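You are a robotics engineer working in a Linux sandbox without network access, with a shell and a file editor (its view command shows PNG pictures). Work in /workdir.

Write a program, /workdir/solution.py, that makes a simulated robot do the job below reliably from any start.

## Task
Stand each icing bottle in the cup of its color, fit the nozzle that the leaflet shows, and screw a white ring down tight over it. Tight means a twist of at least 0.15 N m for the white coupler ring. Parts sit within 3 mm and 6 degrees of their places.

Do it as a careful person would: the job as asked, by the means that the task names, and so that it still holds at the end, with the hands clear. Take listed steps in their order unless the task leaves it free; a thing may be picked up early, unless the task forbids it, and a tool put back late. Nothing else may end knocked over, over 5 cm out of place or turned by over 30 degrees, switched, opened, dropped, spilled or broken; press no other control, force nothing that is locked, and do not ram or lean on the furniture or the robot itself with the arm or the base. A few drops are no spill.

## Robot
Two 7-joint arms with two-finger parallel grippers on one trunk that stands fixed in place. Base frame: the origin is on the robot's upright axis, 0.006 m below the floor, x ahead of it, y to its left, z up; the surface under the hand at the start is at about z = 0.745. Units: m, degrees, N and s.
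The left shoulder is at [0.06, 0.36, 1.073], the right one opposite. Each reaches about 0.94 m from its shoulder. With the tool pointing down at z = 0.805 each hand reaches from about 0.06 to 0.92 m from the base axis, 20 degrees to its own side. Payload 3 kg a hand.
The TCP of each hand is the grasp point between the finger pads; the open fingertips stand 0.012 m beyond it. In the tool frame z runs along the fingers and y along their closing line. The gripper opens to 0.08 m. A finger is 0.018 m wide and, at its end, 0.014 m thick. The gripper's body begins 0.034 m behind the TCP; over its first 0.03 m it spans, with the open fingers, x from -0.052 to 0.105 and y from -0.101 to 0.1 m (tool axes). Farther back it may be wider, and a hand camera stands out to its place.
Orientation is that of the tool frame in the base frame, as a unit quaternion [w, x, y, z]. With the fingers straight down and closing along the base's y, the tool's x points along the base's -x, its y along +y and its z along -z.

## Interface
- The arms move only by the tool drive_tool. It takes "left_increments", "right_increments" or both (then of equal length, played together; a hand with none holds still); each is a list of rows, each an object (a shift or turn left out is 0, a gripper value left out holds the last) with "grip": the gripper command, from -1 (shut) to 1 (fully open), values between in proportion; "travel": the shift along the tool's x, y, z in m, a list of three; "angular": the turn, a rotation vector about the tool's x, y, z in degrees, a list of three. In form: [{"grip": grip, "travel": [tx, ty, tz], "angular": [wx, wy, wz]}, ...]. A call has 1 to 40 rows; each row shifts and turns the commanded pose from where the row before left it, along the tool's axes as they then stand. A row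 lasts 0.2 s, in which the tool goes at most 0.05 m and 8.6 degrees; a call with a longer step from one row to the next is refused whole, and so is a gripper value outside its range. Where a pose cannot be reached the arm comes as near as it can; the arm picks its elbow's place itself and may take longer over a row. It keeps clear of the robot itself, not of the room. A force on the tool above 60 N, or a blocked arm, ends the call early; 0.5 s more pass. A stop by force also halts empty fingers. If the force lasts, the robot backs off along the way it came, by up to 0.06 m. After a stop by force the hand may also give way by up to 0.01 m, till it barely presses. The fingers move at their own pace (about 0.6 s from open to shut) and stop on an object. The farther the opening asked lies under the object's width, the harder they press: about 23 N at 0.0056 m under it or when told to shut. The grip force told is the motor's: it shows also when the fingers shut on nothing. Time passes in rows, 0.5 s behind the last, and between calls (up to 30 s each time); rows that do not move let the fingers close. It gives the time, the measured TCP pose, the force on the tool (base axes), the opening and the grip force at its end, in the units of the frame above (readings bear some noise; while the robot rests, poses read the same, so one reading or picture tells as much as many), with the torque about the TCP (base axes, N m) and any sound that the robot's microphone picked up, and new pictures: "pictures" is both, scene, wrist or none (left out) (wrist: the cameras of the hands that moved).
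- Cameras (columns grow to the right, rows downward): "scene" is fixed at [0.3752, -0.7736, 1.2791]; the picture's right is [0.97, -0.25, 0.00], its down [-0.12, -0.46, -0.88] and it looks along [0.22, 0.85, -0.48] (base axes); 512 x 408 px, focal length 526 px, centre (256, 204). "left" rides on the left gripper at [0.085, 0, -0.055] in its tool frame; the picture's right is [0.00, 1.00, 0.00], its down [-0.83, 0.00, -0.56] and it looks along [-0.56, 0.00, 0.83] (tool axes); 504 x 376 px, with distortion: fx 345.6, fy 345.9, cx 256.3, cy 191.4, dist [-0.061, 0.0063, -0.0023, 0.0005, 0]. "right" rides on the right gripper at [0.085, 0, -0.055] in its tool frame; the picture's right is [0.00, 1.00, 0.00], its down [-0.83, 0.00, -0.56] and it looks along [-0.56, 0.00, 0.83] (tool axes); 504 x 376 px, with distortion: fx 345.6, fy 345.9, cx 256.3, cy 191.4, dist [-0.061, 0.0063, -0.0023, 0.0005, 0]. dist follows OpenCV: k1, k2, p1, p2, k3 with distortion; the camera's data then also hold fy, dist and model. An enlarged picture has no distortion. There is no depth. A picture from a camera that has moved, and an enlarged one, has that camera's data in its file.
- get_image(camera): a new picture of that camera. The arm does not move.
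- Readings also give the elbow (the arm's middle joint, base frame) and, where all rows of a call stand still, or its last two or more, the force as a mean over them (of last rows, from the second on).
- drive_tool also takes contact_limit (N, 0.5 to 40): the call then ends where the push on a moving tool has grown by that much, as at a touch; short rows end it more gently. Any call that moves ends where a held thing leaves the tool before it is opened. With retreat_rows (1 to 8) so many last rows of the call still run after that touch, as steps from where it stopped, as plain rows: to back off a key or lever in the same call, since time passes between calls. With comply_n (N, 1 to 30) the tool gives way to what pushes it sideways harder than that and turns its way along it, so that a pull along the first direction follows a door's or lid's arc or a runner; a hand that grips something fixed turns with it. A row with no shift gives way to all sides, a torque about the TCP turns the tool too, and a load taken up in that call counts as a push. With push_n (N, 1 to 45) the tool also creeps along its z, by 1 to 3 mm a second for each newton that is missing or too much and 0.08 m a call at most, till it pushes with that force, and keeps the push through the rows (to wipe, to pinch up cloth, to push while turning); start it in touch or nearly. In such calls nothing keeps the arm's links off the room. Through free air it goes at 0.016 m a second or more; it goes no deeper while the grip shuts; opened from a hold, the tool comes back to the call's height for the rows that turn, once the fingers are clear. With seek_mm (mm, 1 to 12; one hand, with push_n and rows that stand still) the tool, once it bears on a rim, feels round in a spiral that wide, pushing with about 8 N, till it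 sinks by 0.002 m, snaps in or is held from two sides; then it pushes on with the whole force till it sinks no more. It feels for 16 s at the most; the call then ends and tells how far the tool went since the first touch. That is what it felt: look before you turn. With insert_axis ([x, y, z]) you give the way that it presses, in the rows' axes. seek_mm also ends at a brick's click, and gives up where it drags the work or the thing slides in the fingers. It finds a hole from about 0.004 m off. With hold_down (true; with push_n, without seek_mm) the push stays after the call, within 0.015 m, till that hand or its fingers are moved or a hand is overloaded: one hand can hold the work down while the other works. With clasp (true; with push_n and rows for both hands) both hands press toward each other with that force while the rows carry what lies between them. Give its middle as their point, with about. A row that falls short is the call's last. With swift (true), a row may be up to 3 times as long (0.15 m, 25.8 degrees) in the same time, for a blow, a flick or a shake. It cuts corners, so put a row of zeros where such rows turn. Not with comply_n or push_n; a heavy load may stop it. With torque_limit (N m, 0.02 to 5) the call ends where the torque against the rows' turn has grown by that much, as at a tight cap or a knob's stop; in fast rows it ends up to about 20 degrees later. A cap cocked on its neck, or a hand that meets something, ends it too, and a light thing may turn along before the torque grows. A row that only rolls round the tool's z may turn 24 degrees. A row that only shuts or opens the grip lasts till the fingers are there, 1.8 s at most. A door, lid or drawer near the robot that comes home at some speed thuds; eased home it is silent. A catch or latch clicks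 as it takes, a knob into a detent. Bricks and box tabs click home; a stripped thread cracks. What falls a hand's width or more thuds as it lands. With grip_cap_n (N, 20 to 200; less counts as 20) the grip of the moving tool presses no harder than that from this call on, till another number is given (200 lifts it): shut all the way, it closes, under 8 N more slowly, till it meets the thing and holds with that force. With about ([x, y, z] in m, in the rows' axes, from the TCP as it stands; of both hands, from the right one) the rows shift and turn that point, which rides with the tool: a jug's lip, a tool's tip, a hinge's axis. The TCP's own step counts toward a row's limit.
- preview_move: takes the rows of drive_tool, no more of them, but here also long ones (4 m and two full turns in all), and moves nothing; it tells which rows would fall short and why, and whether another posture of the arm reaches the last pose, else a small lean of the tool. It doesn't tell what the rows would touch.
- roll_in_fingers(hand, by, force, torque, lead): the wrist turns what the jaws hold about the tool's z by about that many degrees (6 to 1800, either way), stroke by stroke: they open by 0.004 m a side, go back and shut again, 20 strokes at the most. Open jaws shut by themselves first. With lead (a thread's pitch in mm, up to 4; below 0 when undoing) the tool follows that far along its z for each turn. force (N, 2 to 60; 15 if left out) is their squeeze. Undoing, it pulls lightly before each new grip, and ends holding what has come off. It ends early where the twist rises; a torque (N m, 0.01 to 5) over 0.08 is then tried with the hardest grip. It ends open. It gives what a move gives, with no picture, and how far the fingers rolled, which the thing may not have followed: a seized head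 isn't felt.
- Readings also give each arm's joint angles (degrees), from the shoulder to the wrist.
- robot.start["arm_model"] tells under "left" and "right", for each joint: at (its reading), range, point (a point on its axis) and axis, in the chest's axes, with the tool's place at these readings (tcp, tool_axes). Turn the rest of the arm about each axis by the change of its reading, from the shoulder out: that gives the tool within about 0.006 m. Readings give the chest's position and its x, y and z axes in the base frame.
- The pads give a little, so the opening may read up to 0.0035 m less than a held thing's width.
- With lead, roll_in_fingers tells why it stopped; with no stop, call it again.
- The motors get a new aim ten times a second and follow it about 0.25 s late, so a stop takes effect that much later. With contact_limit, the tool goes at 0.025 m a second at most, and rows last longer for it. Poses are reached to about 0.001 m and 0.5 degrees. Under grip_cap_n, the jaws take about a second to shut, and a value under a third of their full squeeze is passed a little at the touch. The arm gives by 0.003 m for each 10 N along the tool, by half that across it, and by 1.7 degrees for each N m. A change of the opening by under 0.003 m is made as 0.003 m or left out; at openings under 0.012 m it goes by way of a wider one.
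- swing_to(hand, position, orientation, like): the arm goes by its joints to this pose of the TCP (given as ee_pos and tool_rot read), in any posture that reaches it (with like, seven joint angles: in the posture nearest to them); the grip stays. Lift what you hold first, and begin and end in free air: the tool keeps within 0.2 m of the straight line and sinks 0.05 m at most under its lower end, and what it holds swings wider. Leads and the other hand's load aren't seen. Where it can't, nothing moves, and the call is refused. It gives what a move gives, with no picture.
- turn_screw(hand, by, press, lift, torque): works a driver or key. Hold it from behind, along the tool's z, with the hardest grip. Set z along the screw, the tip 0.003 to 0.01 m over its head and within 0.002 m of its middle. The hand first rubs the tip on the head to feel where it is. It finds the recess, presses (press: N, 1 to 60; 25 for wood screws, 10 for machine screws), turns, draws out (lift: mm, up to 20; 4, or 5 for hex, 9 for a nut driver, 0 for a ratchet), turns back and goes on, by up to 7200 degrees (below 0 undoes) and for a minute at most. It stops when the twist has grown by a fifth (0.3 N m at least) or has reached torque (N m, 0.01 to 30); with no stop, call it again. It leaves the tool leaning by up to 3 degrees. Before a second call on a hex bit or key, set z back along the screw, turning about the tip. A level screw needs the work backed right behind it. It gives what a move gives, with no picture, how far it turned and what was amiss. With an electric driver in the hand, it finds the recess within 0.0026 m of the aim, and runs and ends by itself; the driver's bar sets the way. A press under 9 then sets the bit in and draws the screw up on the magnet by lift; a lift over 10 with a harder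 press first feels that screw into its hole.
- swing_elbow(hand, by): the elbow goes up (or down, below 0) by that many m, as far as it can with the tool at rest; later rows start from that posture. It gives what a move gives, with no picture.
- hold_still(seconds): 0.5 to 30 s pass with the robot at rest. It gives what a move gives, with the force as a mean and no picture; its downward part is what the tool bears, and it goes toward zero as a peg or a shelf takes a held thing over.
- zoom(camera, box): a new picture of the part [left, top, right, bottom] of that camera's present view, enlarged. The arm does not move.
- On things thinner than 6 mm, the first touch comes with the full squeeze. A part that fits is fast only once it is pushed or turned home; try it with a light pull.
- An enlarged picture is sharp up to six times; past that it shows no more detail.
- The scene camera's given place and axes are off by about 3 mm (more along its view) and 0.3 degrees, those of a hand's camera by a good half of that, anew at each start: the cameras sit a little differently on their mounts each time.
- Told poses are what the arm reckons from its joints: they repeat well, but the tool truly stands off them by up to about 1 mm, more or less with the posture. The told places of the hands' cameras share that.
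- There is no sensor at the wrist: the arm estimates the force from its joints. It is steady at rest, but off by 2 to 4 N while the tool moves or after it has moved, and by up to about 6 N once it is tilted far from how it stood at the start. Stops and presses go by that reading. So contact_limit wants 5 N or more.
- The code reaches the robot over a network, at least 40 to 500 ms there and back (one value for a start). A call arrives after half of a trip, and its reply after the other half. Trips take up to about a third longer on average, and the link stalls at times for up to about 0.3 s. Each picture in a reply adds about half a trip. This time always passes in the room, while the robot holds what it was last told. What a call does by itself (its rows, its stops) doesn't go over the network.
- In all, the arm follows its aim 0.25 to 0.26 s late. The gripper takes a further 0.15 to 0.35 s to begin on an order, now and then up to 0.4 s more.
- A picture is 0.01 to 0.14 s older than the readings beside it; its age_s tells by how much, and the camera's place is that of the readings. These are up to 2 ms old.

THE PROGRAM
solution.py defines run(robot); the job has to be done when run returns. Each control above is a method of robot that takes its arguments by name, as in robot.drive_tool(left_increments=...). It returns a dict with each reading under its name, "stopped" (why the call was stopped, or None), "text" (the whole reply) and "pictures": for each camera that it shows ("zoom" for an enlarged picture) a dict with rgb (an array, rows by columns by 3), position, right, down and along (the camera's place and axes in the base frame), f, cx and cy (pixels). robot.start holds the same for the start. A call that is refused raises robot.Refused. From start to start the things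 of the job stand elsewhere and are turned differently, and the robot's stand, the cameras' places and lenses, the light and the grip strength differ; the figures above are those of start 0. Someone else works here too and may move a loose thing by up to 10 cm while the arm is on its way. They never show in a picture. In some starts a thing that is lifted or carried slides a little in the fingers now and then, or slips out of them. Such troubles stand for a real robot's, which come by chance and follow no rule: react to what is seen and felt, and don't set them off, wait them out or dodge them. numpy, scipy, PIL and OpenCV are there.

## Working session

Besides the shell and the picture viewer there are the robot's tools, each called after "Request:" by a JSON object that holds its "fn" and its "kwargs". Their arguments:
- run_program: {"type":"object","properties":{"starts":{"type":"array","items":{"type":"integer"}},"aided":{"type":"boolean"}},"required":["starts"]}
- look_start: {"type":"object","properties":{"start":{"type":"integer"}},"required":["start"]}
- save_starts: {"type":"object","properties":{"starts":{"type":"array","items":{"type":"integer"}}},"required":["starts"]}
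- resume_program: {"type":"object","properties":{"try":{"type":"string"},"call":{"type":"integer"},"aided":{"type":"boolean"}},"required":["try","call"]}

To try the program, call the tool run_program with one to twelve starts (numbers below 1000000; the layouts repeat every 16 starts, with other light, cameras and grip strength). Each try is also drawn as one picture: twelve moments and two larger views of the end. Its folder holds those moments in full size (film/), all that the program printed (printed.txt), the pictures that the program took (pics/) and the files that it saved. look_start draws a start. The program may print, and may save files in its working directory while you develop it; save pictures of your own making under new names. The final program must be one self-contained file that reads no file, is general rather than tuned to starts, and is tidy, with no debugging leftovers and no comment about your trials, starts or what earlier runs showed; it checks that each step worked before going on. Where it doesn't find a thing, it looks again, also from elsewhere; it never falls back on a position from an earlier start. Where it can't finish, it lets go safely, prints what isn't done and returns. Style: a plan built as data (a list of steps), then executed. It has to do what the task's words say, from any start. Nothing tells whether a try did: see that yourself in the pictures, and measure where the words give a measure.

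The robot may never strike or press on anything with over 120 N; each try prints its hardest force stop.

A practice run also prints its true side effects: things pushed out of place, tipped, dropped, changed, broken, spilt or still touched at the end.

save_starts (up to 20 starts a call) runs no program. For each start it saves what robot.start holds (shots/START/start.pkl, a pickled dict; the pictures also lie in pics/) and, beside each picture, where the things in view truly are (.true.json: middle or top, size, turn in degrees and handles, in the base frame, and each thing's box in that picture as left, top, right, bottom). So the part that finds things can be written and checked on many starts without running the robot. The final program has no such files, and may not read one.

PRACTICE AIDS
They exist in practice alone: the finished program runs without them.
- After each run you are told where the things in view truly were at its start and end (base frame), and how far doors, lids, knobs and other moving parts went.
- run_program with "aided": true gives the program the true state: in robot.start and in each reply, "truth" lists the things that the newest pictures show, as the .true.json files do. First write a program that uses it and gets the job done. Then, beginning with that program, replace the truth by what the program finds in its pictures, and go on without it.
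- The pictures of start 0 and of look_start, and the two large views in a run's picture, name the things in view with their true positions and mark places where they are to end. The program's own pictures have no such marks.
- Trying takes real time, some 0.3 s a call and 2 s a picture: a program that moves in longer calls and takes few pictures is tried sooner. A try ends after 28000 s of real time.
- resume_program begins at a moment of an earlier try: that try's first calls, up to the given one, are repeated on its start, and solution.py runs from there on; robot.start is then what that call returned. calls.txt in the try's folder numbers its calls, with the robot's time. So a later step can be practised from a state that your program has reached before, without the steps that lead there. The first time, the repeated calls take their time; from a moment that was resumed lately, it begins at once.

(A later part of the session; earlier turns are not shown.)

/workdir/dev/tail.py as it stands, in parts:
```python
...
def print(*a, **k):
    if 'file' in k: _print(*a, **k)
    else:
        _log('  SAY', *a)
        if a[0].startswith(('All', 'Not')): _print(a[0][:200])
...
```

```bash
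cd /workdir/runs; awk '$1>=158 && $1<=180' 034_start171/log.txt | cut -c1-260; echo; awk '$1>=265 && $1<=290' 034_start166/log.txt | cut -c1-260
```

```text
 158  216.9    14     drive l 1  [0.547, -0.0936, 0.8619] F [-0.7, -1.3, -1.0] Tz -0.03 w 0.0759 j [59, 36, -18, 100, 15, 45, 63] ey 0.16 
 159  221.0    14     drive l 18  [0.5676, -0.0709, 0.8627] F [0.2, -0.7, 0.1] Tz -0.03 w 0.0759 j [32, 35, 9, 100, -7, 45, -75] ey 0.22 
 160  221.8    14     drive l 1  [0.5671, -0.0701, 0.8551] F [0.0, -1.5, 0.2] Tz 0.04 w 0.0759 j [32, 36, 9, 100, -7, 44, -75] ey 0.21 
 161  221.8    14     pic 46
 161  221.8    14   seen 46 gold nozzle [560.2 -85.2 762.4] t0 m0.70 err[ 0.2 -0.2 -1.6]/0 d [ 0.2  0.  -0.6]
 161  221.8    15   PICK gold nozzle left cost 1.17 pitch 0 lean 0 twist 33 open 52 at [560.2 -85.2 756.2] tilt 0
 162  223.2    15     drive l 1  [0.5673, -0.07, 0.8632] F [-0.1, -0.5, -0.9] Tz -0.3 w 0.0759 j [32, 35, 9, 100, -7, 45, -75] ey 0.22 
 163  224.0    15     drive l 1  [0.5599, -0.0851, 0.8622] F [-0.4, -0.5, -0.6] Tz -0.02 w 0.0759 j [33, 36, 9, 99, -7, 45, -73] ey 0.21 
 164  224.9    15     drive l 2  [0.5602, -0.0853, 0.8118] F [-0.5, -1.2, 0.5] Tz -0.16 w 0.0759 j [33, 41, 8, 98, -9, 40, -73] ey 0.20 
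 165  227.1    15     drive l 1  [0.5605, -0.0855, 0.8121] F [0.4, -0.8, 0.3] Tz -0.02 w 0.0518 j [33, 41, 8, 98, -9, 40, -73] ey 0.20 
 166  228.4    15     hold_ l 0  [0.5605, -0.0855, 0.8121] F [0.5, -0.9, 0.3] Tz -0.01 w 0.0518 j [33, 41, 8, 98, -9, 40, -73] ey 0.20 
 167  228.4    15     pic 47
 168  231.5    15     drive l 12 cl [0.561, -0.0853, 0.7569] F [-0.3, -1.2, 1.3] Tz -0.05 w 0.0518 j [35, 47, 6, 96, -8, 36, -73] ey 0.18 
 169  232.8    15     hold_ l 0  [0.5611, -0.0855, 0.756] F [-0.2, -0.3, 1.2] Tz -0.06 w 0.0518 j [35, 48, 6, 96, -8, 36, -73] ey 0.18 
 170  235.2    15     drive l 1  [0.5612, -0.0855, 0.7563] F [-1.0, -0.9, 1.7] Tz -0.02 w 0.0278 j [35, 47, 6, 96, -8, 36, -73] ey 0.18 !! stops so far: 1, the hardest at 60 N | stopped in row 1 (left hand): the force on the tool passed its limit at 60 N (the 
 171  235.2    15     pic 48
 171  235.2    15   inhand0 gold nozzle m0.81 d [ 0.1 -1.3] size 0.984 true off [-0.7  0.4 -2.1] tilt 0
 171  235.2    15   PUT left cost 1.17 pitch 0 lean 0 twist 36 open 52 at [655.9  88.6 837.2] tilt 0
 172  236.5    15     drive l 2  [0.5605, -0.0851, 0.8428] F [0.6, -0.8, -0.4] Tz 0.05 w 0.0278 j [33, 38, 8, 99, -7, 43, -73] ey 0.21 !! stops so far: 1, the hardest at 60 N
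 173  238.0    15     drive l 5  [0.656, 0.088, 0.8693] F [-0.3, -1.6, -0.6] Tz 0.03 w 0.0278 j [19, 32, 5, 103, -3, 44, -78] ey 0.27 !! stops so far: 1, the hardest at 60 N
 174  238.0    15     pic 49
 174  238.0    15   inhand1 gold nozzle m0.23 d [-1.1  4.6] size 0.958 true off [-191.4  -46.5  112. ] tilt 0
 174  238.0    15   SLID
 174  238.0    15   PUT left cost 3.25 pitch 0 lean 0 twist -63 open 52 at [559.8  32.1 757.3] tilt 0
 175  241.3    15     drive l 11  [0.5597, 0.0318, 0.8689] F [0.0, -0.4, 0.3] Tz 0.05 w 0.0278 j [43, 25, -10, 116, 6, 38, 14] ey 0.23 !! stops so far: 1, the hardest at 60 N
 176  245.4    15     drive l 18 cl [0.5605, 0.0321, 0.779] F [-1.1, -0.6, 0.3] Tz -0.04 w 0.0278 j [42, 36, -8, 114, 10, 30, 11] ey 0.20 !! stops so far: 1, the hardest at 60 N
 177  246.2    15     drive l 1  [0.5597, 0.0323, 0.7795] F [-0.8, -0.3, -1.3] Tz 0.01 w 0.0278 j [42, 35, -8, 115, 10, 28, 10] ey 0.20 !! stops so far: 1, the hardest at 60 N
 178  247.6    15     drive l 4 cl [0.5595, 0.0327, 0.7613] F [-0.3, -1.3, 0.6] Tz 0.03 w 0.0278 j [41, 38, -7, 114, 11, 28, 10] ey 0.20 !! stops so far: 1, the hardest at 60 N
 179  248.8    15     hold_ l 0  [0.5594, 0.0326, 0.7613] F [-0.2, -1.3, 0.6] Tz 0.02 w 0.0278 j [41, 38, -7, 114, 11, 28, 10] ey 0.20 !! stops so far: 1, the hardest at 60 N
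 180  250.4    15     drive l 5 cl [0.5597, 0.032, 0.7554] F [-0.7, 0.0, 0.7] Tz 0.01 w 0.0278 j [41, 39, -8, 114, 10, 27, 11] ey 0.19 !! stops so far: 1, the hardest at 60 N | stopped in row 5 (left hand): the force on the tool changed by as much as was asked
 180  250.4    15   lower -1.9 aim [-0.7 -0. ] end [-0.1 -0.1 -1.9]

 265  361.0    21     drive l 1  [0.5528, 0.1397, 0.8593] F [-0.3, 0.9, -1.2] Tz -0.2 w 0.0532 j [-15, 23, 38, 128, -25, 35, -138] ey 0.36 
 266  365.2    21     drive l 18  [0.5218, 0.1469, 0.8592] F [-0.8, -1.5, 2.7] Tz -0.09 w 0.0532 j [9, 14, 14, 135, -7, 29, 0] ey 0.31 
 267  365.9    21     drive l 1  [0.5216, 0.1462, 0.8551] F [-1.3, -1.1, 3.4] Tz -0.05 w 0.0532 j [9, 15, 14, 135, -8, 29, 0] ey 0.31 
 268  365.9    21     pic 68
 268  365.9    22   seen 68 gold nozzle [535.9 139.2 761.9] t0 m0.70 err[ 0.9  0.2 -1.1]/0 d [-0.3  0.1  0.3]
 268  365.9    22   PICK gold nozzle left cost 1.16 pitch 0 lean 0 twist -40 open 54 at [535.9 139.2 754.1] tilt 0
 269  367.6    22     drive l 1  [0.5217, 0.1464, 0.8599] F [-1.6, 1.1, 1.3] Tz -0.1 w 0.0532 j [9, 14, 14, 135, -7, 30, 0] ey 0.31 
 270  368.3    22     drive l 1  [0.5362, 0.1391, 0.8595] F [-0.1, -0.5, 0.4] Tz -0.13 w 0.0532 j [9, 17, 14, 132, -7, 31, 0] ey 0.31 
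 271  369.3    22     drive l 2  [0.5356, 0.139, 0.8091] F [-0.2, 1.0, 0.3] Tz -0.05 w 0.0532 j [11, 24, 12, 131, -11, 24, 2] ey 0.30 
 272  370.0    22     drive l 1  [0.5354, 0.1392, 0.809] F [0.5, 0.8, -0.1] Tz -0.03 w 0.0532 j [11, 23, 12, 132, -11, 24, 2] ey 0.30 
 273  371.3    22     hold_ l 0  [0.5354, 0.1392, 0.809] F [0.6, 0.9, -0.2] Tz -0.02 w 0.0532 j [11, 23, 12, 132, -11, 24, 2] ey 0.30 
 274  371.3    22     pic 69
 275  374.2    22     drive l 11 cl [0.5362, 0.1391, 0.7538] F [0.1, -0.7, 2.5] Tz -0.06 w 0.0532 j [14, 32, 8, 129, -14, 19, 5] ey 0.29 
 276  375.5    22     hold_ l 0  [0.5363, 0.1391, 0.7541] F [0.1, -0.7, 2.2] Tz -0.06 w 0.0532 j [14, 32, 8, 129, -14, 19, 5] ey 0.29 
 277  377.3    22     drive l 1  [0.5366, 0.1388, 0.7545] F [0.0, -0.3, 1.8] Tz -0.05 w 0.027 j [14, 32, 8, 129, -14, 19, 5] ey 0.29 !! stops so far: 1, the hardest at 60 N | stopped in row 1 (left hand): the force on the tool passed its limit at 60 N (the rea
 278  377.3    22     pic 70
 278  377.3    22   inhand0 gold nozzle m0.78 d [ 0.1 -0.4] size 0.963 true off [ 0.1 -0.5 -1.3] tilt 0
 278  377.3    22   PUT left cost 1.11 pitch 0 lean 0 twist -47 open 54 at [638.2 182.  841.8] tilt 0
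 279  378.8    22     drive l 3  [0.5365, 0.1393, 0.8697] F [-0.2, -0.8, -2.0] Tz -0.12 w 0.027 j [9, 15, 14, 132, -7, 32, 0] ey 0.31 !! stops so far: 1, the hardest at 60 N
 280  380.7    22     drive l 3  [0.6378, 0.1817, 0.8752] F [-0.1, -0.8, -0.7] Tz -0.16 w 0.027 j [7, 25, 9, 115, -6, 40, 6] ey 0.32 !! stops so far: 1, the hardest at 60 N
 281  380.7    22     pic 71
 281  380.7    23   inhand1 gold nozzle m0.77 d [-0.  -1.4] size 1.019 true off [ 0.2 -1.2 -0.5] tilt 0
 282  381.6    23     drive l 1  [0.6384, 0.1815, 0.8749] F [-0.4, 0.0, -1.3] Tz -0.09 w 0.027 j [7, 25, 9, 115, -6, 40, 6] ey 0.32 !! stops so far: 1, the hardest at 60 N
 283  383.1    23     drive l 4 cl [0.6388, 0.1816, 0.8565] F [-0.4, -1.2, 1.5] Tz -0.09 w 0.027 j [8, 27, 9, 115, -6, 38, 6] ey 0.32 !! stops so far: 1, the hardest at 60 N
 284  384.4    23     hold_ l 0  [0.6387, 0.1816, 0.8565] F [-0.4, -1.0, 1.6] Tz -0.08 w 0.027 j [8, 27, 9, 115, -6, 38, 6] ey 0.32 !! stops so far: 1, the hardest at 60 N
 285  386.4    23     drive l 8 cl [0.6386, 0.1819, 0.8412] F [-0.1, -0.1, 2.8] Tz 0.02 w 0.027 j [8, 29, 8, 114, -7, 36, 6] ey 0.31 !! stops so far: 1, the hardest at 60 N | stopped in row 7 (left hand): the force on the tool changed by as much as was asked; 
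 285  386.4    23   lower -0.6 aim [1.  0.1] end [ 0.3 -0.1 -0.6]
 286  387.6    23     drive l 1  [0.6384, 0.182, 0.8412] F [-0.5, -0.1, 2.4] Tz 0.02 w 0.054 j [8, 29, 8, 114, -7, 36, 6] ey 0.31 !! stops so far: 1, the hardest at 60 N
 287  389.5    23     drive l 3  [0.6386, 0.1826, 0.8963] F [-0.7, 0.7, 0.7] Tz -0.07 w 0.054 j [7, 23, 9, 115, -6, 42, 6] ey 0.32 !! stops so far: 1, the hardest at 60 N
 288  390.6    23     drive l 2  [0.6223, 0.189, 0.9413] F [1.1, 0.0, -0.1] Tz -0.21 w 0.054 j [4, 16, 12, 118, -5, 46, -9] ey 0.33 !! stops so far: 1, the hardest at 60 N
 289  390.6    23     pic 72
 290  395.0    23     drive l 18  [0.6549, 0.183, 0.9416] F [-1.0, 0.9, 0.8] Tz -0.11 w 0.054 j [-14, 24, 33, 109, -16, 50, -152] ey 0.36 !! stops so far: 1, the hardest at 60 N
```

```bash
cd /workdir; cat src/45_planner.py src/15_gripper.py
```

```text
# ------------------------------------------------------------------------ planning

PAD = 7 * MM     # where the pads bear on a part, beyond the tool's centre point
HEADINGS = range(0, 360, 15)
LEAN = 60        # the most that the tool leans
DETOUR = 3       # the cost of going by way of the table
PITCHES = {way * pitch for way in (1, -1)
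           for pitch in (0, 12, 24, 35, 42, 48, 54, 60, 70, 85, 100, 120, 126, 132, 140, 150, 179)}
RIGHTING = {'bottle': 18, 'nozzle': 27, 'ring': 35}  # let go at this tilt, a part falls on its foot
RISES = {'bottle': (0, 4), 'nozzle': (0, 5, 12, 18), 'ring': (0, -3, 4, -7)}  # mm above the usual grasp

# A way to hold a part where it is or is to be: the tool's pose, and the opening to come and go with.
Hold = namedtuple('Hold', 'cost arm part tool opening')


def grasp_of(part, pitch, rise):
    """The tool's pose in a part's frame, pitched about the line on which the fingers close."""
    usual = {'bottle': part.shape.height * part.scale + 3 * MM - PALM - PAD, 'ring': 11 * MM, 'nozzle': 0}
    corner = (FINGERTIP - PAD) * np.cos(np.radians(pitch)) + 9 * MM * abs(np.sin(np.radians(pitch)))
    rot = turn(Y, pitch) @ DOWN
    return Pose((max(usual[part.kind], corner + 2.7 * MM) + rise) * Z - PAD * rot[:, 2], rot)


def width_at(part, tool):
    """How thick a part is between the fingertips."""
    lowest = part.nominal(tool.world(FINGERTIP * Z + 9 * MM * np.array([X, -X])))[:, 2].min()
    return 2 * part.scale * part.shape.radius_at(max(lowest, 3 * MM))


class Room:
    """Finds routes and viewpoints that keep clear of all that the scene holds now."""

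    def __init__(self, scene, without=()):
        self.scene, self.things = scene, scene.things(without)
        self.points = np.float32(np.concatenate([scene.fixed.data] + [thing.skin for thing in self.things]))
        self.tree = cKDTree(self.points)

    def distances(self, points):
        return np.minimum(self.tree.query(points, distance_upper_bound=0.1)[0], points[:, 2] - self.scene.table)

    def crowding(self, arm, gripper, tool):
        """Near 0 with room all round the hand, more near things and infinite where it would touch."""
        least = np.where(gripper.is_finger, 1 * MM, 2.5 * MM)
        over_table = gripper.lows(tool) - self.scene.table - least
        if over_table.min() < 0 or self.distances(np.array(arm.posture(tool)[:2])).min() < 0.08:
            return np.inf
        slack = np.append(gripper.gaps(tool, self.points) - least, over_table[~gripper.is_finger].min())
        return np.inf if slack.min() < 0 else np.sum(np.maximum(1 - slack / (10 * MM), 0) ** 2)

    def screened(self, point, eye):
        """The share of the sight lines to around a point that other things block."""
        points = point + lattice(*[(-8 * MM, 8 * MM)] * 3)
        screens = [thing for thing in self.things if 0.02 < norm((thing.middle - point)[:2]) < 0.2]
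        return np.any([screen.hides(points, eye) for screen in screens + [self.scene.leaflet]], 0).mean()

    def route(self, arm, goal, load=None):
        """Up, across and down, no higher than needed.  load is a held part's skin in the tool's frame."""
        gripper, table = Gripper(arm.opening), self.scene.table

        def clear(tool):
            return (gripper.gaps(tool, self.points).min() >= AMPLE and gripper.lows(tool).min() > table + AMPLE
                    and (load is None or self.distances(tool.world(load)).min() > AMPLE))

        lowest = table + 0.12 if load is None else max(table + 0.04, arm.tool.pos[2])
        for height in lowest + np.arange(0, 0.3, 0.015):
            start, end = (pose.shifted(max(height - pose.pos[2], 0) * Z) for pose in (arm.tool, goal))
            if clear(end) and all(map(clear, arm.way(start, end, AMPLE))):
                break
        return [corner for corner, other in ((start, arm.tool), (end, goal))
                if norm(corner.pos - other.pos) > 3 * MM] + [goal]

    def viewpoints(self, arm, point, distance, count, headings):
        """Tool poses from which the camera sees a point well, each from another side."""
        gripper, options = Gripper(0.08), []
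        for heading, (slope, farther) in itertools.product(headings, lattice((56, 44, 68, 34), (0, 0.04, 0.1))):
            rot = turn(Z, heading) @ turn(Y, slope - 56) @ DOWN
            tool = Pose(point - rot @ arm.camera.world((distance + farther) * Z), rot)
            cost = arm.strain(tool) + abs(slope - 56) / 40 + 8 * farther
            if cost < np.inf and gripper.lows(tool).min() > self.scene.table + 0.1:
                options.append((cost + abs(arm.posture(tool).twist - arm.posture(arm.tool).twist) / 400, heading, tool))
        chosen = {}
        for blocked, apart in itertools.product((0.1, 0.5, 1.1), (280 / count, 100, 50)):
            for _, heading, tool in sorted(options, key=lambda option: option[0]):
                if (len(chosen) < count and all(abs(wrap(heading - other)) > apart for other in chosen)
                        and self.crowding(arm, gripper, tool) == 0
                        and self.screened(point, tool.world(arm.camera.pos)) < blocked):
                    chosen[heading] = tool
        return list(chosen.values())


class Transfer(Room):
    """Chooses how to take a part and put it on its seat, or else on the table on the way to a target."""

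    def __init__(self, scene, arms, part, seat=None, target=None):
        super().__init__(scene, [part])
        self.arms, self.part, self.seat = arms, part, seat
        self.target = (seat or part).middle if target is None else target
        self.spots = {}

    def best_hold(self, arm, parts, grasp):
        """The best among several poses of one part to hold it in, or None."""
        best = None
        for part in parts:
            tool = part.pose @ grasp
            way = [tool.shifted(-share * HOVER * tool.axis) for share in (0, 0.2, 0.5, 1)]
            cost = max(arm.strain(way[0]), arm.strain(way[-1]))
            cost += abs(arm.posture(tool).twist - arm.posture(arm.tool).twist) / 400
            cost += sum(tool.is_near(failed, 8 * MM, 25) for failed in self.scene.botched)
            if cost >= (best.cost if best else np.inf):
                continue
            for margin in (13 * MM, 8 * MM, 4.5 * MM):
                gripper = Gripper(min(width_at(part, tool) + 2 * margin, 0.08), closing=margin)
                total = cost + self.crowding(arm, gripper, tool) + (13 - margin / MM) ** 2 / 80
                if total < (best.cost if best else np.inf):
                    total += 2 * self.screened(part.middle, way[-1].world(arm.camera.pos))
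                if total < (best.cost if best else np.inf) \
                        and all(self.crowding(arm, gripper, pose) < np.inf for pose in way[1:]):
                    best = Hold(total, arm, part, tool, gripper.opening)
        return best

    def free_spots(self, arm):
        """Bare places in front of the caddy, from which one hand can go on to the target."""
        scene = self.scene
        spots = np.insert(scene.spots[::23], 2, scene.table + 0.02, 1)
        tall = self.points[:, 2] > scene.table + (0.01 if self.part.kind == 'bottle' else 0.05)
        spots = spots[(spots[:, 0] > scene.spots[:, 0].min() + 0.12)
                      & (spots[:, 0] < min(cup.middle[0] for cup in scene.cups.values()) - 0.02)
                      & (cKDTree([cup.middle for cup in scene.cups.values()]).query(spots)[0] > 0.11)
                      & (cKDTree(self.points[::3, :2]).query(spots[:, :2])[0] > 0.05)
                      & (cKDTree(self.points[tall][::3, :2]).query(spots[:, :2])[0] > 0.075)]
        nearest = min(self.arms, key=lambda hand: norm(hand.shoulder - self.target))
        onward = arm if arm.strain(arm.upright(self.target)) < 0.7 else nearest
        costs = [sum(hand.strain(hand.upright(spot)) for hand in {arm, onward})
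                 + 2 * norm(spot - self.part.middle) + norm(spot - self.target) for spot in spots]
        chosen = []
        for index in np.argsort(costs):
            if len(chosen) < 8 and costs[index] < np.inf and all(norm(spots[index] - spot) > 0.06 for spot in chosen):
                chosen.append(spots[index])
        return chosen

    def setting_down(self, arm, grasp):
        """How to set the part down from this grasp, or None.  On the table it is to stand, or to
        lean so little that it falls on its foot, or at least to lie with its top toward the robot."""
        part, pitch = self.part, angle_about(-Z, grasp.axis, Y)
        headings = [turn(Z, heading) for heading in HEADINGS]
        if self.seat and abs(pitch) < 10:
            hold = self.best_hold(arm, [part.placed(self.seat.middle, rot) for rot in headings], grasp)
            if hold:
                return hold
        if arm not in self.spots:
            self.spots[arm] = self.free_spots(arm)
        for tilt, spot in itertools.product((0, 10, RIGHTING[part.kind], 90, 180), self.spots[arm]):
            if tilt < part.tilt + 30 and abs(abs(pitch) - tilt) <= LEAN:
                tipped = turn(Y, -np.copysign(tilt, pitch))
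                middle = np.append(spot[:2], self.scene.table + part.scale * part.shape.droop(tipped[:, 2]))
                poses = [part.placed(middle, rot @ tipped) for rot in headings]
                hold = self.best_hold(arm, [p for p in poses if tilt != 90 or p.pose.axis[0] < -0.6], grasp)
                if hold:
                    return hold._replace(cost=hold.cost + DETOUR + (tilt / 25) ** 2)
        return None

    def picking_up(self, within=np.inf):
        """How to take the part so that it can be set down well, within this cost; or None."""
        part, (x, y, _) = self.part, self.part.pose.axis
        frame = turn(Z, np.degrees(np.arctan2(y, x))) @ turn(Y, part.tilt)
        poses = [part.placed(part.middle, frame @ turn(Z, heading)) for heading in HEADINGS]
        options = sorted((abs(pitch) / 30 + abs(rise) / 6, pitch, rise) for pitch in PITCHES
                         for rise in RISES[part.kind] if abs(abs(pitch) - part.tilt) <= LEAN)
        best = None
        for (cost, pitch, rise), arm in itertools.product(options, self.arms):
            budget = (best.cost if best else within) - cost
            least = DETOUR if pitch or not self.seat else 0
            grasp = grasp_of(part, pitch, rise * MM)
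            start = least < budget and self.best_hold(arm, poses, grasp)
            end = start and start.cost + least < budget and self.setting_down(arm, grasp)
            if end and start.cost + end.cost < budget:
                best = start._replace(cost=cost + start.cost + end.cost)
        return best


# ------------------------------------------------------------------------- gripper

FINGERTIP = 12 * MM  # how far the fingertips stand beyond the tool's centre point
PALM = 34 * MM       # and how far behind it the gripper's body begins
AMPLE = 20 * MM      # a gap that is wide enough to pass at speed

# Rounded boxes in the tool frame, in mm: low corner, high corner, rounding.
# A finger's y counts from the face of its pad.
FINGER = np.array([(-9, 0, -8, 9, 14.5, 12, 0), (-10, 4, -15, 10, 20, -8, 0),
                   (-10.5, 4, -34, 10.5, 26.5, -15, 0)])
BODY = np.array([(-22, -102, -60, 22, 102, -34, 0), (-32, -102, -105, 32, 102, -60, 0),
                 (-52, -35, -83, -28, 35, -45, 0), (94, -4, -67, 94, 4, -67, 19),
                 (30, -8, -100, 90, 8, -70, 0), (0, 0, -170, 0, 0, -135, 52),
                 (0, 0, -250, 0, 0, -200, 65)])
FINGER_EDGES = np.array([((8.0, 13.0, 10.2), (8.0, 0.5, 10.1)), ((8.5, 9.25, 8.2), (8.5, 9.2, -5.05)),
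                         ((8.5, 14.15, 7.9), (8.5, 14.25, -5.05)), ((8.5, 7.7, -5.75), (-8.3, 8.25, -5.25)),
                         ((8.9, 15.55, -6.0), (9.5, 18.1, -10.85))])


class Gripper:
    """The room that a gripper takes up at some opening, or as each finger closes from there by some way."""

    def __init__(self, opening, closing=0):
        self.opening = opening
        boxes = np.concatenate([FINGER, FINGER, BODY]) * MM
        self.is_finger = np.arange(len(boxes)) < 2 * len(FINGER)
        boxes[self.is_finger, 1] -= closing
        self.centres = (boxes[:, :3] + boxes[:, 3:6]) / 2
        self.halves = (boxes[:, 3:6] - boxes[:, :3]) / 2
        self.rounding = boxes[:, 6]
        self.centres[self.is_finger, 1] += opening / 2
        self.centres[:len(FINGER), 1] *= -1

    def gaps(self, tool, points):
        """Distance from each box to the nearest of the points, up to AMPLE."""
        points = np.float32(tool.rot.T) @ points.T - np.float32(tool.pos @ tool.rot)[:, None]
        points = points[:, (points[2] < FINGERTIP + AMPLE) & (abs(points[0]) < 0.14) & (abs(points[1]) < 0.13)]
        gaps = []
        for centre, half, rounding in zip(self.centres, self.halves, self.rounding):
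            beside = points[:, abs(points[2] - centre[2]) < half[2] + rounding + AMPLE]
            beyond = np.maximum(abs(beside - centre[:, None]) - half[:, None], 0)
            gaps.append(min(np.sqrt((beyond ** 2).sum(0).min(initial=1)) - rounding, AMPLE))
        return np.array(gaps)

    def lows(self, tool):
        """Height of the lowest point of each box."""
        return tool.world(self.centres)[:, 2] - self.halves @ abs(tool.rot[2]) - self.rounding

    def finger_corners(self, tool):
        corners = self.centres[:, None] + self.halves[:, None] * lattice(*[(-1, 1)] * 3)
        return tool.world(corners[self.is_finger])

    def finger_edges(self):
        edges = FINGER_EDGES + self.opening / 2 / MM * Y
        return Wire(np.concatenate([edges, edges * [1, -1, 1]]))
```

```bash
cd /workdir/runs; grep -h "passed its limit" 0[23]*/log.txt | cut -c1-130 | head -20; for d in 02[2-9]* 03*; do h=$(grep -o "hardest at [0-9]* N" $d/log.txt 2>/dev/null | tail -1); [ -n "$h" ] && echo $d $h; done; sed -n 168,173p 034_start171/calls.txt | cut -c1-600
```

```text
 573  901.8    25     drive l 3  [0.5528, 0.0215, 0.8248] F [0.0, 0.3, 0.4] Tz 0.02 w 0.0384 j [20, 30, 13, 116, -13, 33, 28] ey 0
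 573  901.8    25   SETBACK stopped in row 3 (left hand): the force on the tool passed its limit at 71 N (the readings are from af
 575  904.3    25     drive l 1  [0.5536, 0.0211, 0.8247] F [-1.5, 0.2, 1.1] Tz 0.06 w 0.0384 j [20, 30, 13, 116, -13, 33, 28] ey 
 575  904.3    25   SETBACK stopped in row 1 (left hand): the force on the tool passed its limit at 60 N (the readings are from af
 696 1144.2    83     drive r 12 cl [0.5522, -0.0805, 0.8252] F [-1.0, -0.6, 0.0] Tz -0.1 w 0.0733 j [38, 26, -8, 123, 6, 30, -5] 
 724 1195.1    84     drive r 11 cl [0.555, -0.0796, 0.8247] F [0.2, -1.4, 1.2] Tz -0.04 w 0.0733 j [5, 28, 23, 122, -21, 32, 14] 
 786 1303.6    86     drive r 11 cl [0.5536, -0.0816, 0.825] F [-1.2, -0.6, 0.9] Tz -0.03 w 0.0733 j [2, 29, 25, 122, -22, 32, 14]
 647 1074.2    44     drive l 11  [0.6378, 0.0439, 0.8373] F [-2.4, 0.2, 4.5] Tz 0.05 w 0.0317 j [28, 36, 0, 102, -2, 40, -5] ey 0
 647 1074.2    44   SETBACK stopped in row 10 (left hand): the force on the tool passed its limit at 62 N (the readings are from a
 863 1461.5    58     drive r 3  [0.5445, 0.0233, 0.8229] F [-0.8, -2.0, 0.6] Tz 0.01 w 0.0398 j [36, 32, 1, 113, -1, 32, 9] ey -0
 863 1461.5    58   SETBACK stopped in row 3 (right hand): the force on the tool passed its limit at 119 N (the readings are from 
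 866 1465.0    58     drive r 1  [0.5434, 0.0218, 0.8227] F [-0.6, -2.5, 0.4] Tz 0.14 w 0.0396 j [36, 31, 1, 114, -1, 32, 9] ey -0
 866 1465.0    58   SETBACK stopped in row 1 (right hand): the force on the tool passed its limit at 75 N (the readings are from a
 660  929.2    31     drive l 2  [0.6587, 0.0963, 0.8456] F [0.0, -0.6, 1.1] Tz 0.13 w 0.0343 j [11, 35, 13, 104, -10, 40, -15] ey
 660  929.2    31   SETBACK stopped in row 2 (left hand): the force on the tool passed its limit at 60 N (the readings are from af
 664  933.4    31   SAY screw the ring on the yellow bottle tight: stopped in row 2 (left hand): the force on the tool passed its 
 676 1010.1    28     drive l 20  [0.6155, 0.1133, 0.8457] F [0.1, 1.1, -0.5] Tz 0.14 w 0.0347 j [-15, 37, 41, 112, -35, 43, -98] 
 676 1010.1    28   SETBACK stopped in row 17 (left hand): the force on the tool passed its limit at 60 N (the readings are from a
 680 1014.8    28   SAY screw the ring on the yellow bottle tight: stopped in row 17 (left hand): the force on the tool passed its
 277  377.3    22     drive l 1  [0.5366, 0.1388, 0.7545] F [0.0, -0.3, 1.8] Tz -0.05 w 0.027 j [14, 32, 8, 129, -14, 19, 5] ey 0.
022_start0 hardest at 71 N
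022_start109 hardest at 119 N
032_start150 hardest at 60 N
032_start159 hardest at 60 N
034_start166 hardest at 60 N
034_start171 hardest at 60 N
168 231.5 s drive_tool
169 232.8 s hold_still
170 235.2 s drive_tool
171 235.3 s get_image
172 236.5 s drive_tool
173 238.0 s drive_tool
```

```bash
cd /workdir; cat dev/build.sh; cat > solution.py <<'E'
def run(robot):
    def g(o, **k):
        r = robot.drive_tool(left_increments=[{'grip': x / 0.04 - 1} for x in o], **k)
        print(o, k, r['clock'], r['left_gripper_width'], r['left_grip_force'], r['left_contact_force'], r['left_ee_pos'], r['stopped'])
    for i in range(3):
        g([0], grip_cap_n=20); g([0], grip_cap_n=20); g([0.052], grip_cap_n=20)
E
```

```text
#!/bin/bash
cd /workdir
if [ "$1" = final ]; then cat src/*.py > solution.py; else cat src/*.py dev/tail.py $@ > solution.py; fi
python -c "import solution" && python -m pyflakes solution.py 2>/dev/null
```

Request:
{"fn": "resume_program", "kwargs": {"try": "034_start171", "call": 169}}

```text
start 171: the program ran to its end; ended at 247 s after 9 calls; force stops 1, the hardest at 60 N; side effects: none; picture: runs/035_start171/film.png
truly, at the start (base frame, m): pink icing bottle middle [0.519, 0.208, 0.786], turned 108.0 degrees; gold star nozzle middle [0.56, -0.085, 0.764], turned -17.0 degrees; yellow icing bottle middle [0.609, 0.195, 0.786], turned 128.0 degrees; silver round nozzle middle [0.47, -0.221, 0.764], turned 79.0 degrees; green icing bottle middle [0.747, 0.039, 0.786], turned 125.0 degrees; blue ribbon nozzle middle [0.861, -0.197, 0.774], turned -37.0 degrees; white coupler ring middle [0.553, -0.265, 0.751], turned -94.0 degrees; white coupler ring middle [0.685, -0.214, 0.751], turned -134.0 degrees; white coupler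 ring middle [0.604, -0.425, 0.751], turned -120.0 degrees; nozzle peg board middle [0.84, -0.257, 0.752], turned -84.0 degrees; leaflet middle [0.925, 0.092, 0.876], turned -85.0 degrees
truly, at the end (base frame, m): pink icing bottle middle [0.656, 0.089, 0.79], turned 79.0 degrees; gold star nozzle middle [0.561, -0.085, 0.764], turned -15.0 degrees; yellow icing bottle middle [0.668, 0.005, 0.79], turned 173.0 degrees; silver round nozzle middle [0.47, -0.221, 0.764], turned 79.0 degrees; green icing bottle middle [0.681, -0.079, 0.79], turned 140.0 degrees; blue ribbon nozzle middle [0.861, -0.197, 0.774], turned -37.0 degrees; white coupler ring middle [0.553, -0.265, 0.751], turned -94.0 degrees; white coupler ring middle [0.685, -0.214, 0.751], turned -134.0 degrees; white coupler ring middle [0.604, -0.425, 0.751], turned -120.0 degrees; nozzle peg board middle [0.84, -0.257, 0.752], turned -84.0 degrees; leaflet middle [0.925, 0.092, 0.876], turned -85.0 degrees
[0] {'grip_cap_n': 20} 235.2 0.0278 0.5 [-1.0, -0.9, 1.7] [0.5611, -0.0854, 0.7563] stopped in row 1 (left hand): the force on the tool passed its limit at 60 N (the readings are from after the stop); the commanded pose is now the measured one
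[0] {'grip_cap_n': 20} 236.4 0.0248 18.5 [-0.8, -1.4, 0.4] [0.561, -0.0853, 0.7564] None
[0.052] {'grip_cap_n': 20} 237.6 0.0518 0.0 [-0.8, -1.3, 0.5] [0.561, -0.0853, 0.7564] None
[0] {'grip_cap_n': 20} 240.5 0.0248 17.6 [-0.9, -1.4, 0.4] [0.561, -0.0853, 0.7564] None
[0] {'grip_cap_n': 20} 241.3 0.0248 18.2 [-0.9, -1.4, 0.3] [0.561, -0.0853, 0.7564] None
[0.052] {'grip_cap_n': 20} 242.4 0.0518 0.0 [-0.9, -1.3, 0.5] [0.561, -0.0853, 0.7564] None
[0] {'grip_cap_n': 20} 245.2 0.0248 18.0 [-0.8, -1.3, 0.4] [0.561, -0.0853, 0.7564] None
[0] {'grip_cap_n': 20} 246.0 0.0248 18.5 [-0.9, -1.4, 0.2] [0.561, -0.0853, 0.7564] None
[0.052] {'grip_cap_n': 20} 247.1 0.0518 0.1 [-0.7, -1.4, 0.2] [0.561, -0.0853, 0.7564] None
```

```bash
cd /workdir; cat > solution.py <<'E'
import numpy as np
def run(robot):
    def g(o, **k):
        r = robot.drive_tool(left_increments=[{'grip': x / 0.04 - 1} for x in o], **k)
        return r
    rng = np.random.default_rng(1)
    for mode in (1, 0, 2):
        out = []
        for i in range(30):
            d = rng.uniform(-1, 1, 3) * [0.0012, 0.0015, 0.001] * (i > 0)
            robot.drive_tool(left_increments=[{'travel': d.tolist()}])
            if mode == 1: g([0.033], grip_cap_n=20)
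            if mode == 2: g([0.045, 0.04, 0.036, 0.033, 0.030, 0.027], grip_cap_n=20)
            r = g([0], grip_cap_n=20)
            out.append('%.1f' % (r['left_gripper_width'] * 1e3) + ('!' + r['stopped'][66:76] if r['stopped'] else ''))
            g([0.052], grip_cap_n=20)
            robot.drive_tool(left_increments=[{'travel': (-d).tolist()}])
        print(mode, ' '.join(out))
E
```

```text
(no output)
```

Request:
{"fn": "resume_program", "kwargs": {"try": "034_start171", "call": 169}}

```text
start 171: the program ran to its end; ended at 763 s after 420 calls; force stops 0; side effects: none; picture: runs/036_start171/film.png
truly, at the start (base frame, m): pink icing bottle middle [0.519, 0.208, 0.786], turned 108.0 degrees; gold star nozzle middle [0.56, -0.085, 0.764], turned -17.0 degrees; yellow icing bottle middle [0.609, 0.195, 0.786], turned 128.0 degrees; silver round nozzle middle [0.47, -0.221, 0.764], turned 79.0 degrees; green icing bottle middle [0.747, 0.039, 0.786], turned 125.0 degrees; blue ribbon nozzle middle [0.861, -0.197, 0.774], turned -37.0 degrees; white coupler ring middle [0.553, -0.265, 0.751], turned -94.0 degrees; white coupler ring middle [0.685, -0.214, 0.751], turned -134.0 degrees; white coupler ring middle [0.604, -0.425, 0.751], turned -120.0 degrees; nozzle peg board middle [0.84, -0.257, 0.752], turned -84.0 degrees; leaflet middle [0.925, 0.092, 0.876], turned -85.0 degrees
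truly, at the end (base frame, m): gold star nozzle middle [0.561, -0.087, 0.764], turned -15.0 degrees; yellow icing bottle middle [0.668, 0.005, 0.79], turned 173.0 degrees; silver round nozzle middle [0.47, -0.221, 0.764], turned 79.0 degrees; green icing bottle middle [0.681, -0.079, 0.79], turned 140.0 degrees; blue ribbon nozzle middle [0.861, -0.197, 0.774], turned -37.0 degrees; white coupler ring middle [0.553, -0.265, 0.751], turned -94.0 degrees; white coupler ring middle [0.685, -0.214, 0.751], turned -134.0 degrees; white coupler ring middle [0.604, -0.425, 0.751], turned -120.0 degrees; nozzle peg board middle [0.84, -0.257, 0.752], turned -84.0 degrees; leaflet middle [0.925, 0.092, 0.876], turned -85.0 degrees
1 24.8 24.8 24.8 24.8 24.8 24.8 28.5 28.5 24.8 28.5 28.5 28.5 24.8 28.5 28.5 28.5 24.8 28.5 28.5 24.8 24.8 24.8 28.5 24.8 24.8 28.5 24.8 24.8 28.5 24.8
0 24.8 24.8 24.8 24.8 28.5 24.8 24.8 24.8 24.8 24.8 28.5 24.8 24.8 24.8 28.5 28.5 24.8 24.8 24.8 24.8 24.8 28.5 24.8 28.5 24.8 28.5 28.5 24.8 24.8 24.8
2 24.8 24.8 28.5 24.8 24.8 24.8 24.8 24.8 24.8 24.8 24.8 24.8 28.5 28.5 24.8 24.8 24.8 28.5 28.5 24.8 24.8 24.8 28.5 24.8 24.8 24.8 24.8 24.8 24.8 24.8
```

```bash
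cd /workdir/runs; for d in 034*; do grep -n "left the tool" $d/log.txt | grep -v SAY | grep -v SETBACK | cut -c1-30 | sed "s/^/$d /"; done; grep -h "SETBACK" 034*/log.txt | cut -c1-140
```

```text
034_start145 117:  73  130.7    22     driv
034_start145 125:  75  134.2    22     driv
034_start145 190: 120  214.0    26     driv
034_start145 199: 122  217.6    26     driv
034_start145 241: 151  263.3    27     driv
034_start166 131:  92  130.1    14     driv
  73  130.7    22   SETBACK stopped in row 1 (right hand): the held thing left the tool; the commanded pose is now the measured one
  74  133.5    22   SETBACK the yellow bottle slipped out of the fingers
  75  134.2    22   SETBACK stopped in row 1 (right hand): the held thing left the tool; the commanded pose is now the measured one
 120  214.0    26   SETBACK stopped in row 1 (left hand): the held thing left the tool; the commanded pose is now the measured one
 121  216.8    26   SETBACK the pink bottle slipped out of the fingers
 122  217.6    26   SETBACK stopped in row 1 (left hand): the held thing left the tool; the commanded pose is now the measured one
 151  263.3    27   SETBACK stopped in row 1 (left hand): the held thing left the tool; the commanded pose is now the measured one
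 152  266.1    27   SETBACK the pink bottle slipped out of the fingers
 643 1087.6    53   SETBACK the ring may not be tight yet
 180  260.6    15   SETBACK the gold nozzle is no longer where it was
  92  130.1    14   SETBACK stopped in row 1 (left hand): the held thing left the tool; the commanded pose is now the measured one
  93  132.7    14   SETBACK the pink bottle slipped out of the fingers
 337  456.9    25   SETBACK the blue nozzle is no longer where it was
  44   65.3    12   SETBACK the nozzles on the leaflet cannot be told apart
  46   66.9    12   SETBACK the nozzles on the leaflet cannot be told apart
```

```bash
cd /workdir/runs; sed -n 108,132p 034_start145/log.txt | cut -c1-200; echo; sed -n 236,250p 034_start145/log.txt | cut -c1-200; grep -l "may not be tight" 034*/log.txt; grep -h "TWIST" 034*/log.txt | awk '{printf "%s ", $5}'
```

```text
  66  118.9    22     drive r 1  [0.7574, -0.0878, 0.848] F [0.9, -0.8, -0.1] Tz 0.05 w 0.076 j [18, 51, 4, 73, -3, 55, -97] ey -0.26 
  67  120.4    22     hold_ r 0  [0.7574, -0.0878, 0.848] F [1.0, -0.7, -0.1] Tz 0.04 w 0.076 j [18, 51, 4, 73, -3, 55, -97] ey -0.26 
  68  120.4    22     pic 28
  69  123.9    22     drive r 11 cl [0.7582, -0.088, 0.7925] F [-0.4, -0.3, 0.6] Tz 0.14 w 0.076 j [18, 57, 4, 71, -4, 50, -96] ey -0.26 
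  70  125.3    22     hold_ r 0  [0.7583, -0.0881, 0.7927] F [-0.5, -0.4, 0.4] Tz 0.14 w 0.076 j [18, 57, 4, 72, -4, 50, -96] ey -0.26 
  71  128.5    22     drive r 1  [0.7584, -0.088, 0.7927] F [-0.3, -0.3, 0.4] Tz 0.14 w 0.049 j [18, 57, 4, 71, -4, 50, -96] ey -0.26 
  72  128.5    22     pic 29
  72  128.5    22   inhand0 yellow bottle m0.81 d [ 0.3 -0.7] size 0.984 true off [-0.4 -0.4 -0.1] tilt 0
  72  128.5    22   PUT right cost 3.00 pitch 0 lean 0 twist -53 open 76 at [535.8  -7.8 791.7] tilt 0
  73  130.7    22     drive r 1  [0.7587, -0.0876, 0.8376] F [-0.7, -0.2, -0.2] Tz 0.04 w 0.0403 j [19, 52, 3, 73, -2, 54, -97] ey -0.26 !! stopped in row 1 (right hand): the held thing left the tool;
  73  130.7    22   SETBACK stopped in row 1 (right hand): the held thing left the tool; the commanded pose is now the measured one
  73  130.7    22   SAY clear the caddy: stopped in row 1 (right hand): the held thing left the tool; the commanded pose is now the measured one
  73  130.7    22 == recover
  74  133.5    22     hold_ r 0  [0.7586, -0.0876, 0.8373] F [-0.6, -0.1, -0.3] Tz 0.05 w 0.0 j [19, 52, 3, 73, -2, 54, -97] ey -0.26 
  74  133.5    22   SETBACK the yellow bottle slipped out of the fingers
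  74  133.5    22   SAY empty the hand: the yellow bottle slipped out of the fingers
  74  133.5    22 == clear_caddy
  75  134.2    22     drive r 1  [0.7585, -0.0875, 0.8432] F [-0.3, -1.5, -1.1] Tz 0.04 w 0.0 j [18, 51, 3, 73, -2, 54, -97] ey -0.26 !! stopped in row 1 (right hand): the held thing left the tool; th
  75  134.2    22   SETBACK stopped in row 1 (right hand): the held thing left the tool; the commanded pose is now the measured one
  75  134.2    22   SAY clear the caddy: stopped in row 1 (right hand): the held thing left the tool; the commanded pose is now the measured one
  75  134.2    22 == recover
  76  137.0    22     hold_ r 0  [0.7586, -0.0876, 0.8428] F [-0.3, -0.5, -0.8] Tz -0.06 w 0.0 j [18, 51, 3, 73, -2, 54, -97] ey -0.26 
  76  137.0    22 == clear_caddy
  77  138.1    22     drive r 1  [0.7589, -0.0876, 0.8565] F [0.8, -1.3, -1.8] Tz 0.04 w 0.0 j [18, 50, 3, 73, -2, 55, -97] ey -0.26 
  78  139.8    22     drive r 3  [0.7187, -0.2165, 0.8732] F [0.6, -0.1, -1.4] Tz 0.02 w 0.0 j [9, 35, 3, 98, -2, 46, -106] ey -0.32 

 149  260.5    27     pic 47
 149  260.5    27   inhand1 pink bottle m0.17 d [-1.4  3.3] size 0.998 true off [-21.4  -1.2  37.8] tilt 57
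 149  260.5    27   SLID
 149  260.5    27   PUT left cost 3.00 pitch 0 lean 0 twist 46 open 76 at [523.9 107.9 791.9] tilt 0
 150  262.4    27     swing l 0  [0.6349, 0.0695, 0.8378] F [-0.1, -0.2, 1.2] Tz -0.37 w 0.022 j [9, 36, 18, 105, -16, 41, -82] ey 0.29 
 151  263.3    27     drive l 3  [0.6254, 0.073, 0.8374] F [0.8, -0.5, 1.3] Tz -0.34 w 0.0068 j [9, 34, 18, 107, -16, 40, -82] ey 0.29 !! stopped in row 1 (left hand): the held thing left the tool; th
 151  263.3    27   SETBACK stopped in row 1 (left hand): the held thing left the tool; the commanded pose is now the measured one
 151  263.3    27   SAY stand the pink bottle in its cup: stopped in row 1 (left hand): the held thing left the tool; the commanded pose is now the measured one
 151  263.3    27 == recover
 152  266.1    27     hold_ l 0  [0.6254, 0.073, 0.8375] F [0.2, -1.0, 1.0] Tz -0.35 w 0.0 j [9, 34, 18, 107, -16, 40, -82] ey 0.29 
 152  266.1    27   SETBACK the pink bottle slipped out of the fingers
 152  266.1    27   SAY empty the hand: the pink bottle slipped out of the fingers
 152  266.1    27 == fit bottle pink
 152  266.1    27 == search ['pink']
 153  267.1    27     drive l 1  [0.6251, 0.0734, 0.8559] F [-0.5, -0.5, -1.3] Tz -0.17 w 0.0 j [8, 32, 19, 108, -16, 41, -82] ey 0.30 
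034_start145/log.txt
0.17 0.28 0.27 0.26 0.49 0.36 0.44 0.25 0.30 0.31 0.32 0.38 0.33 0.20 0.26 0.33 0.30 0.36 0.35 0.45 0.37 0.36 0.39 0.34 0.41 0.43 0.41 0.45 0.49 0.41 0.46 0.41 0.44 0.38 0.20 0.28 0.27 
```

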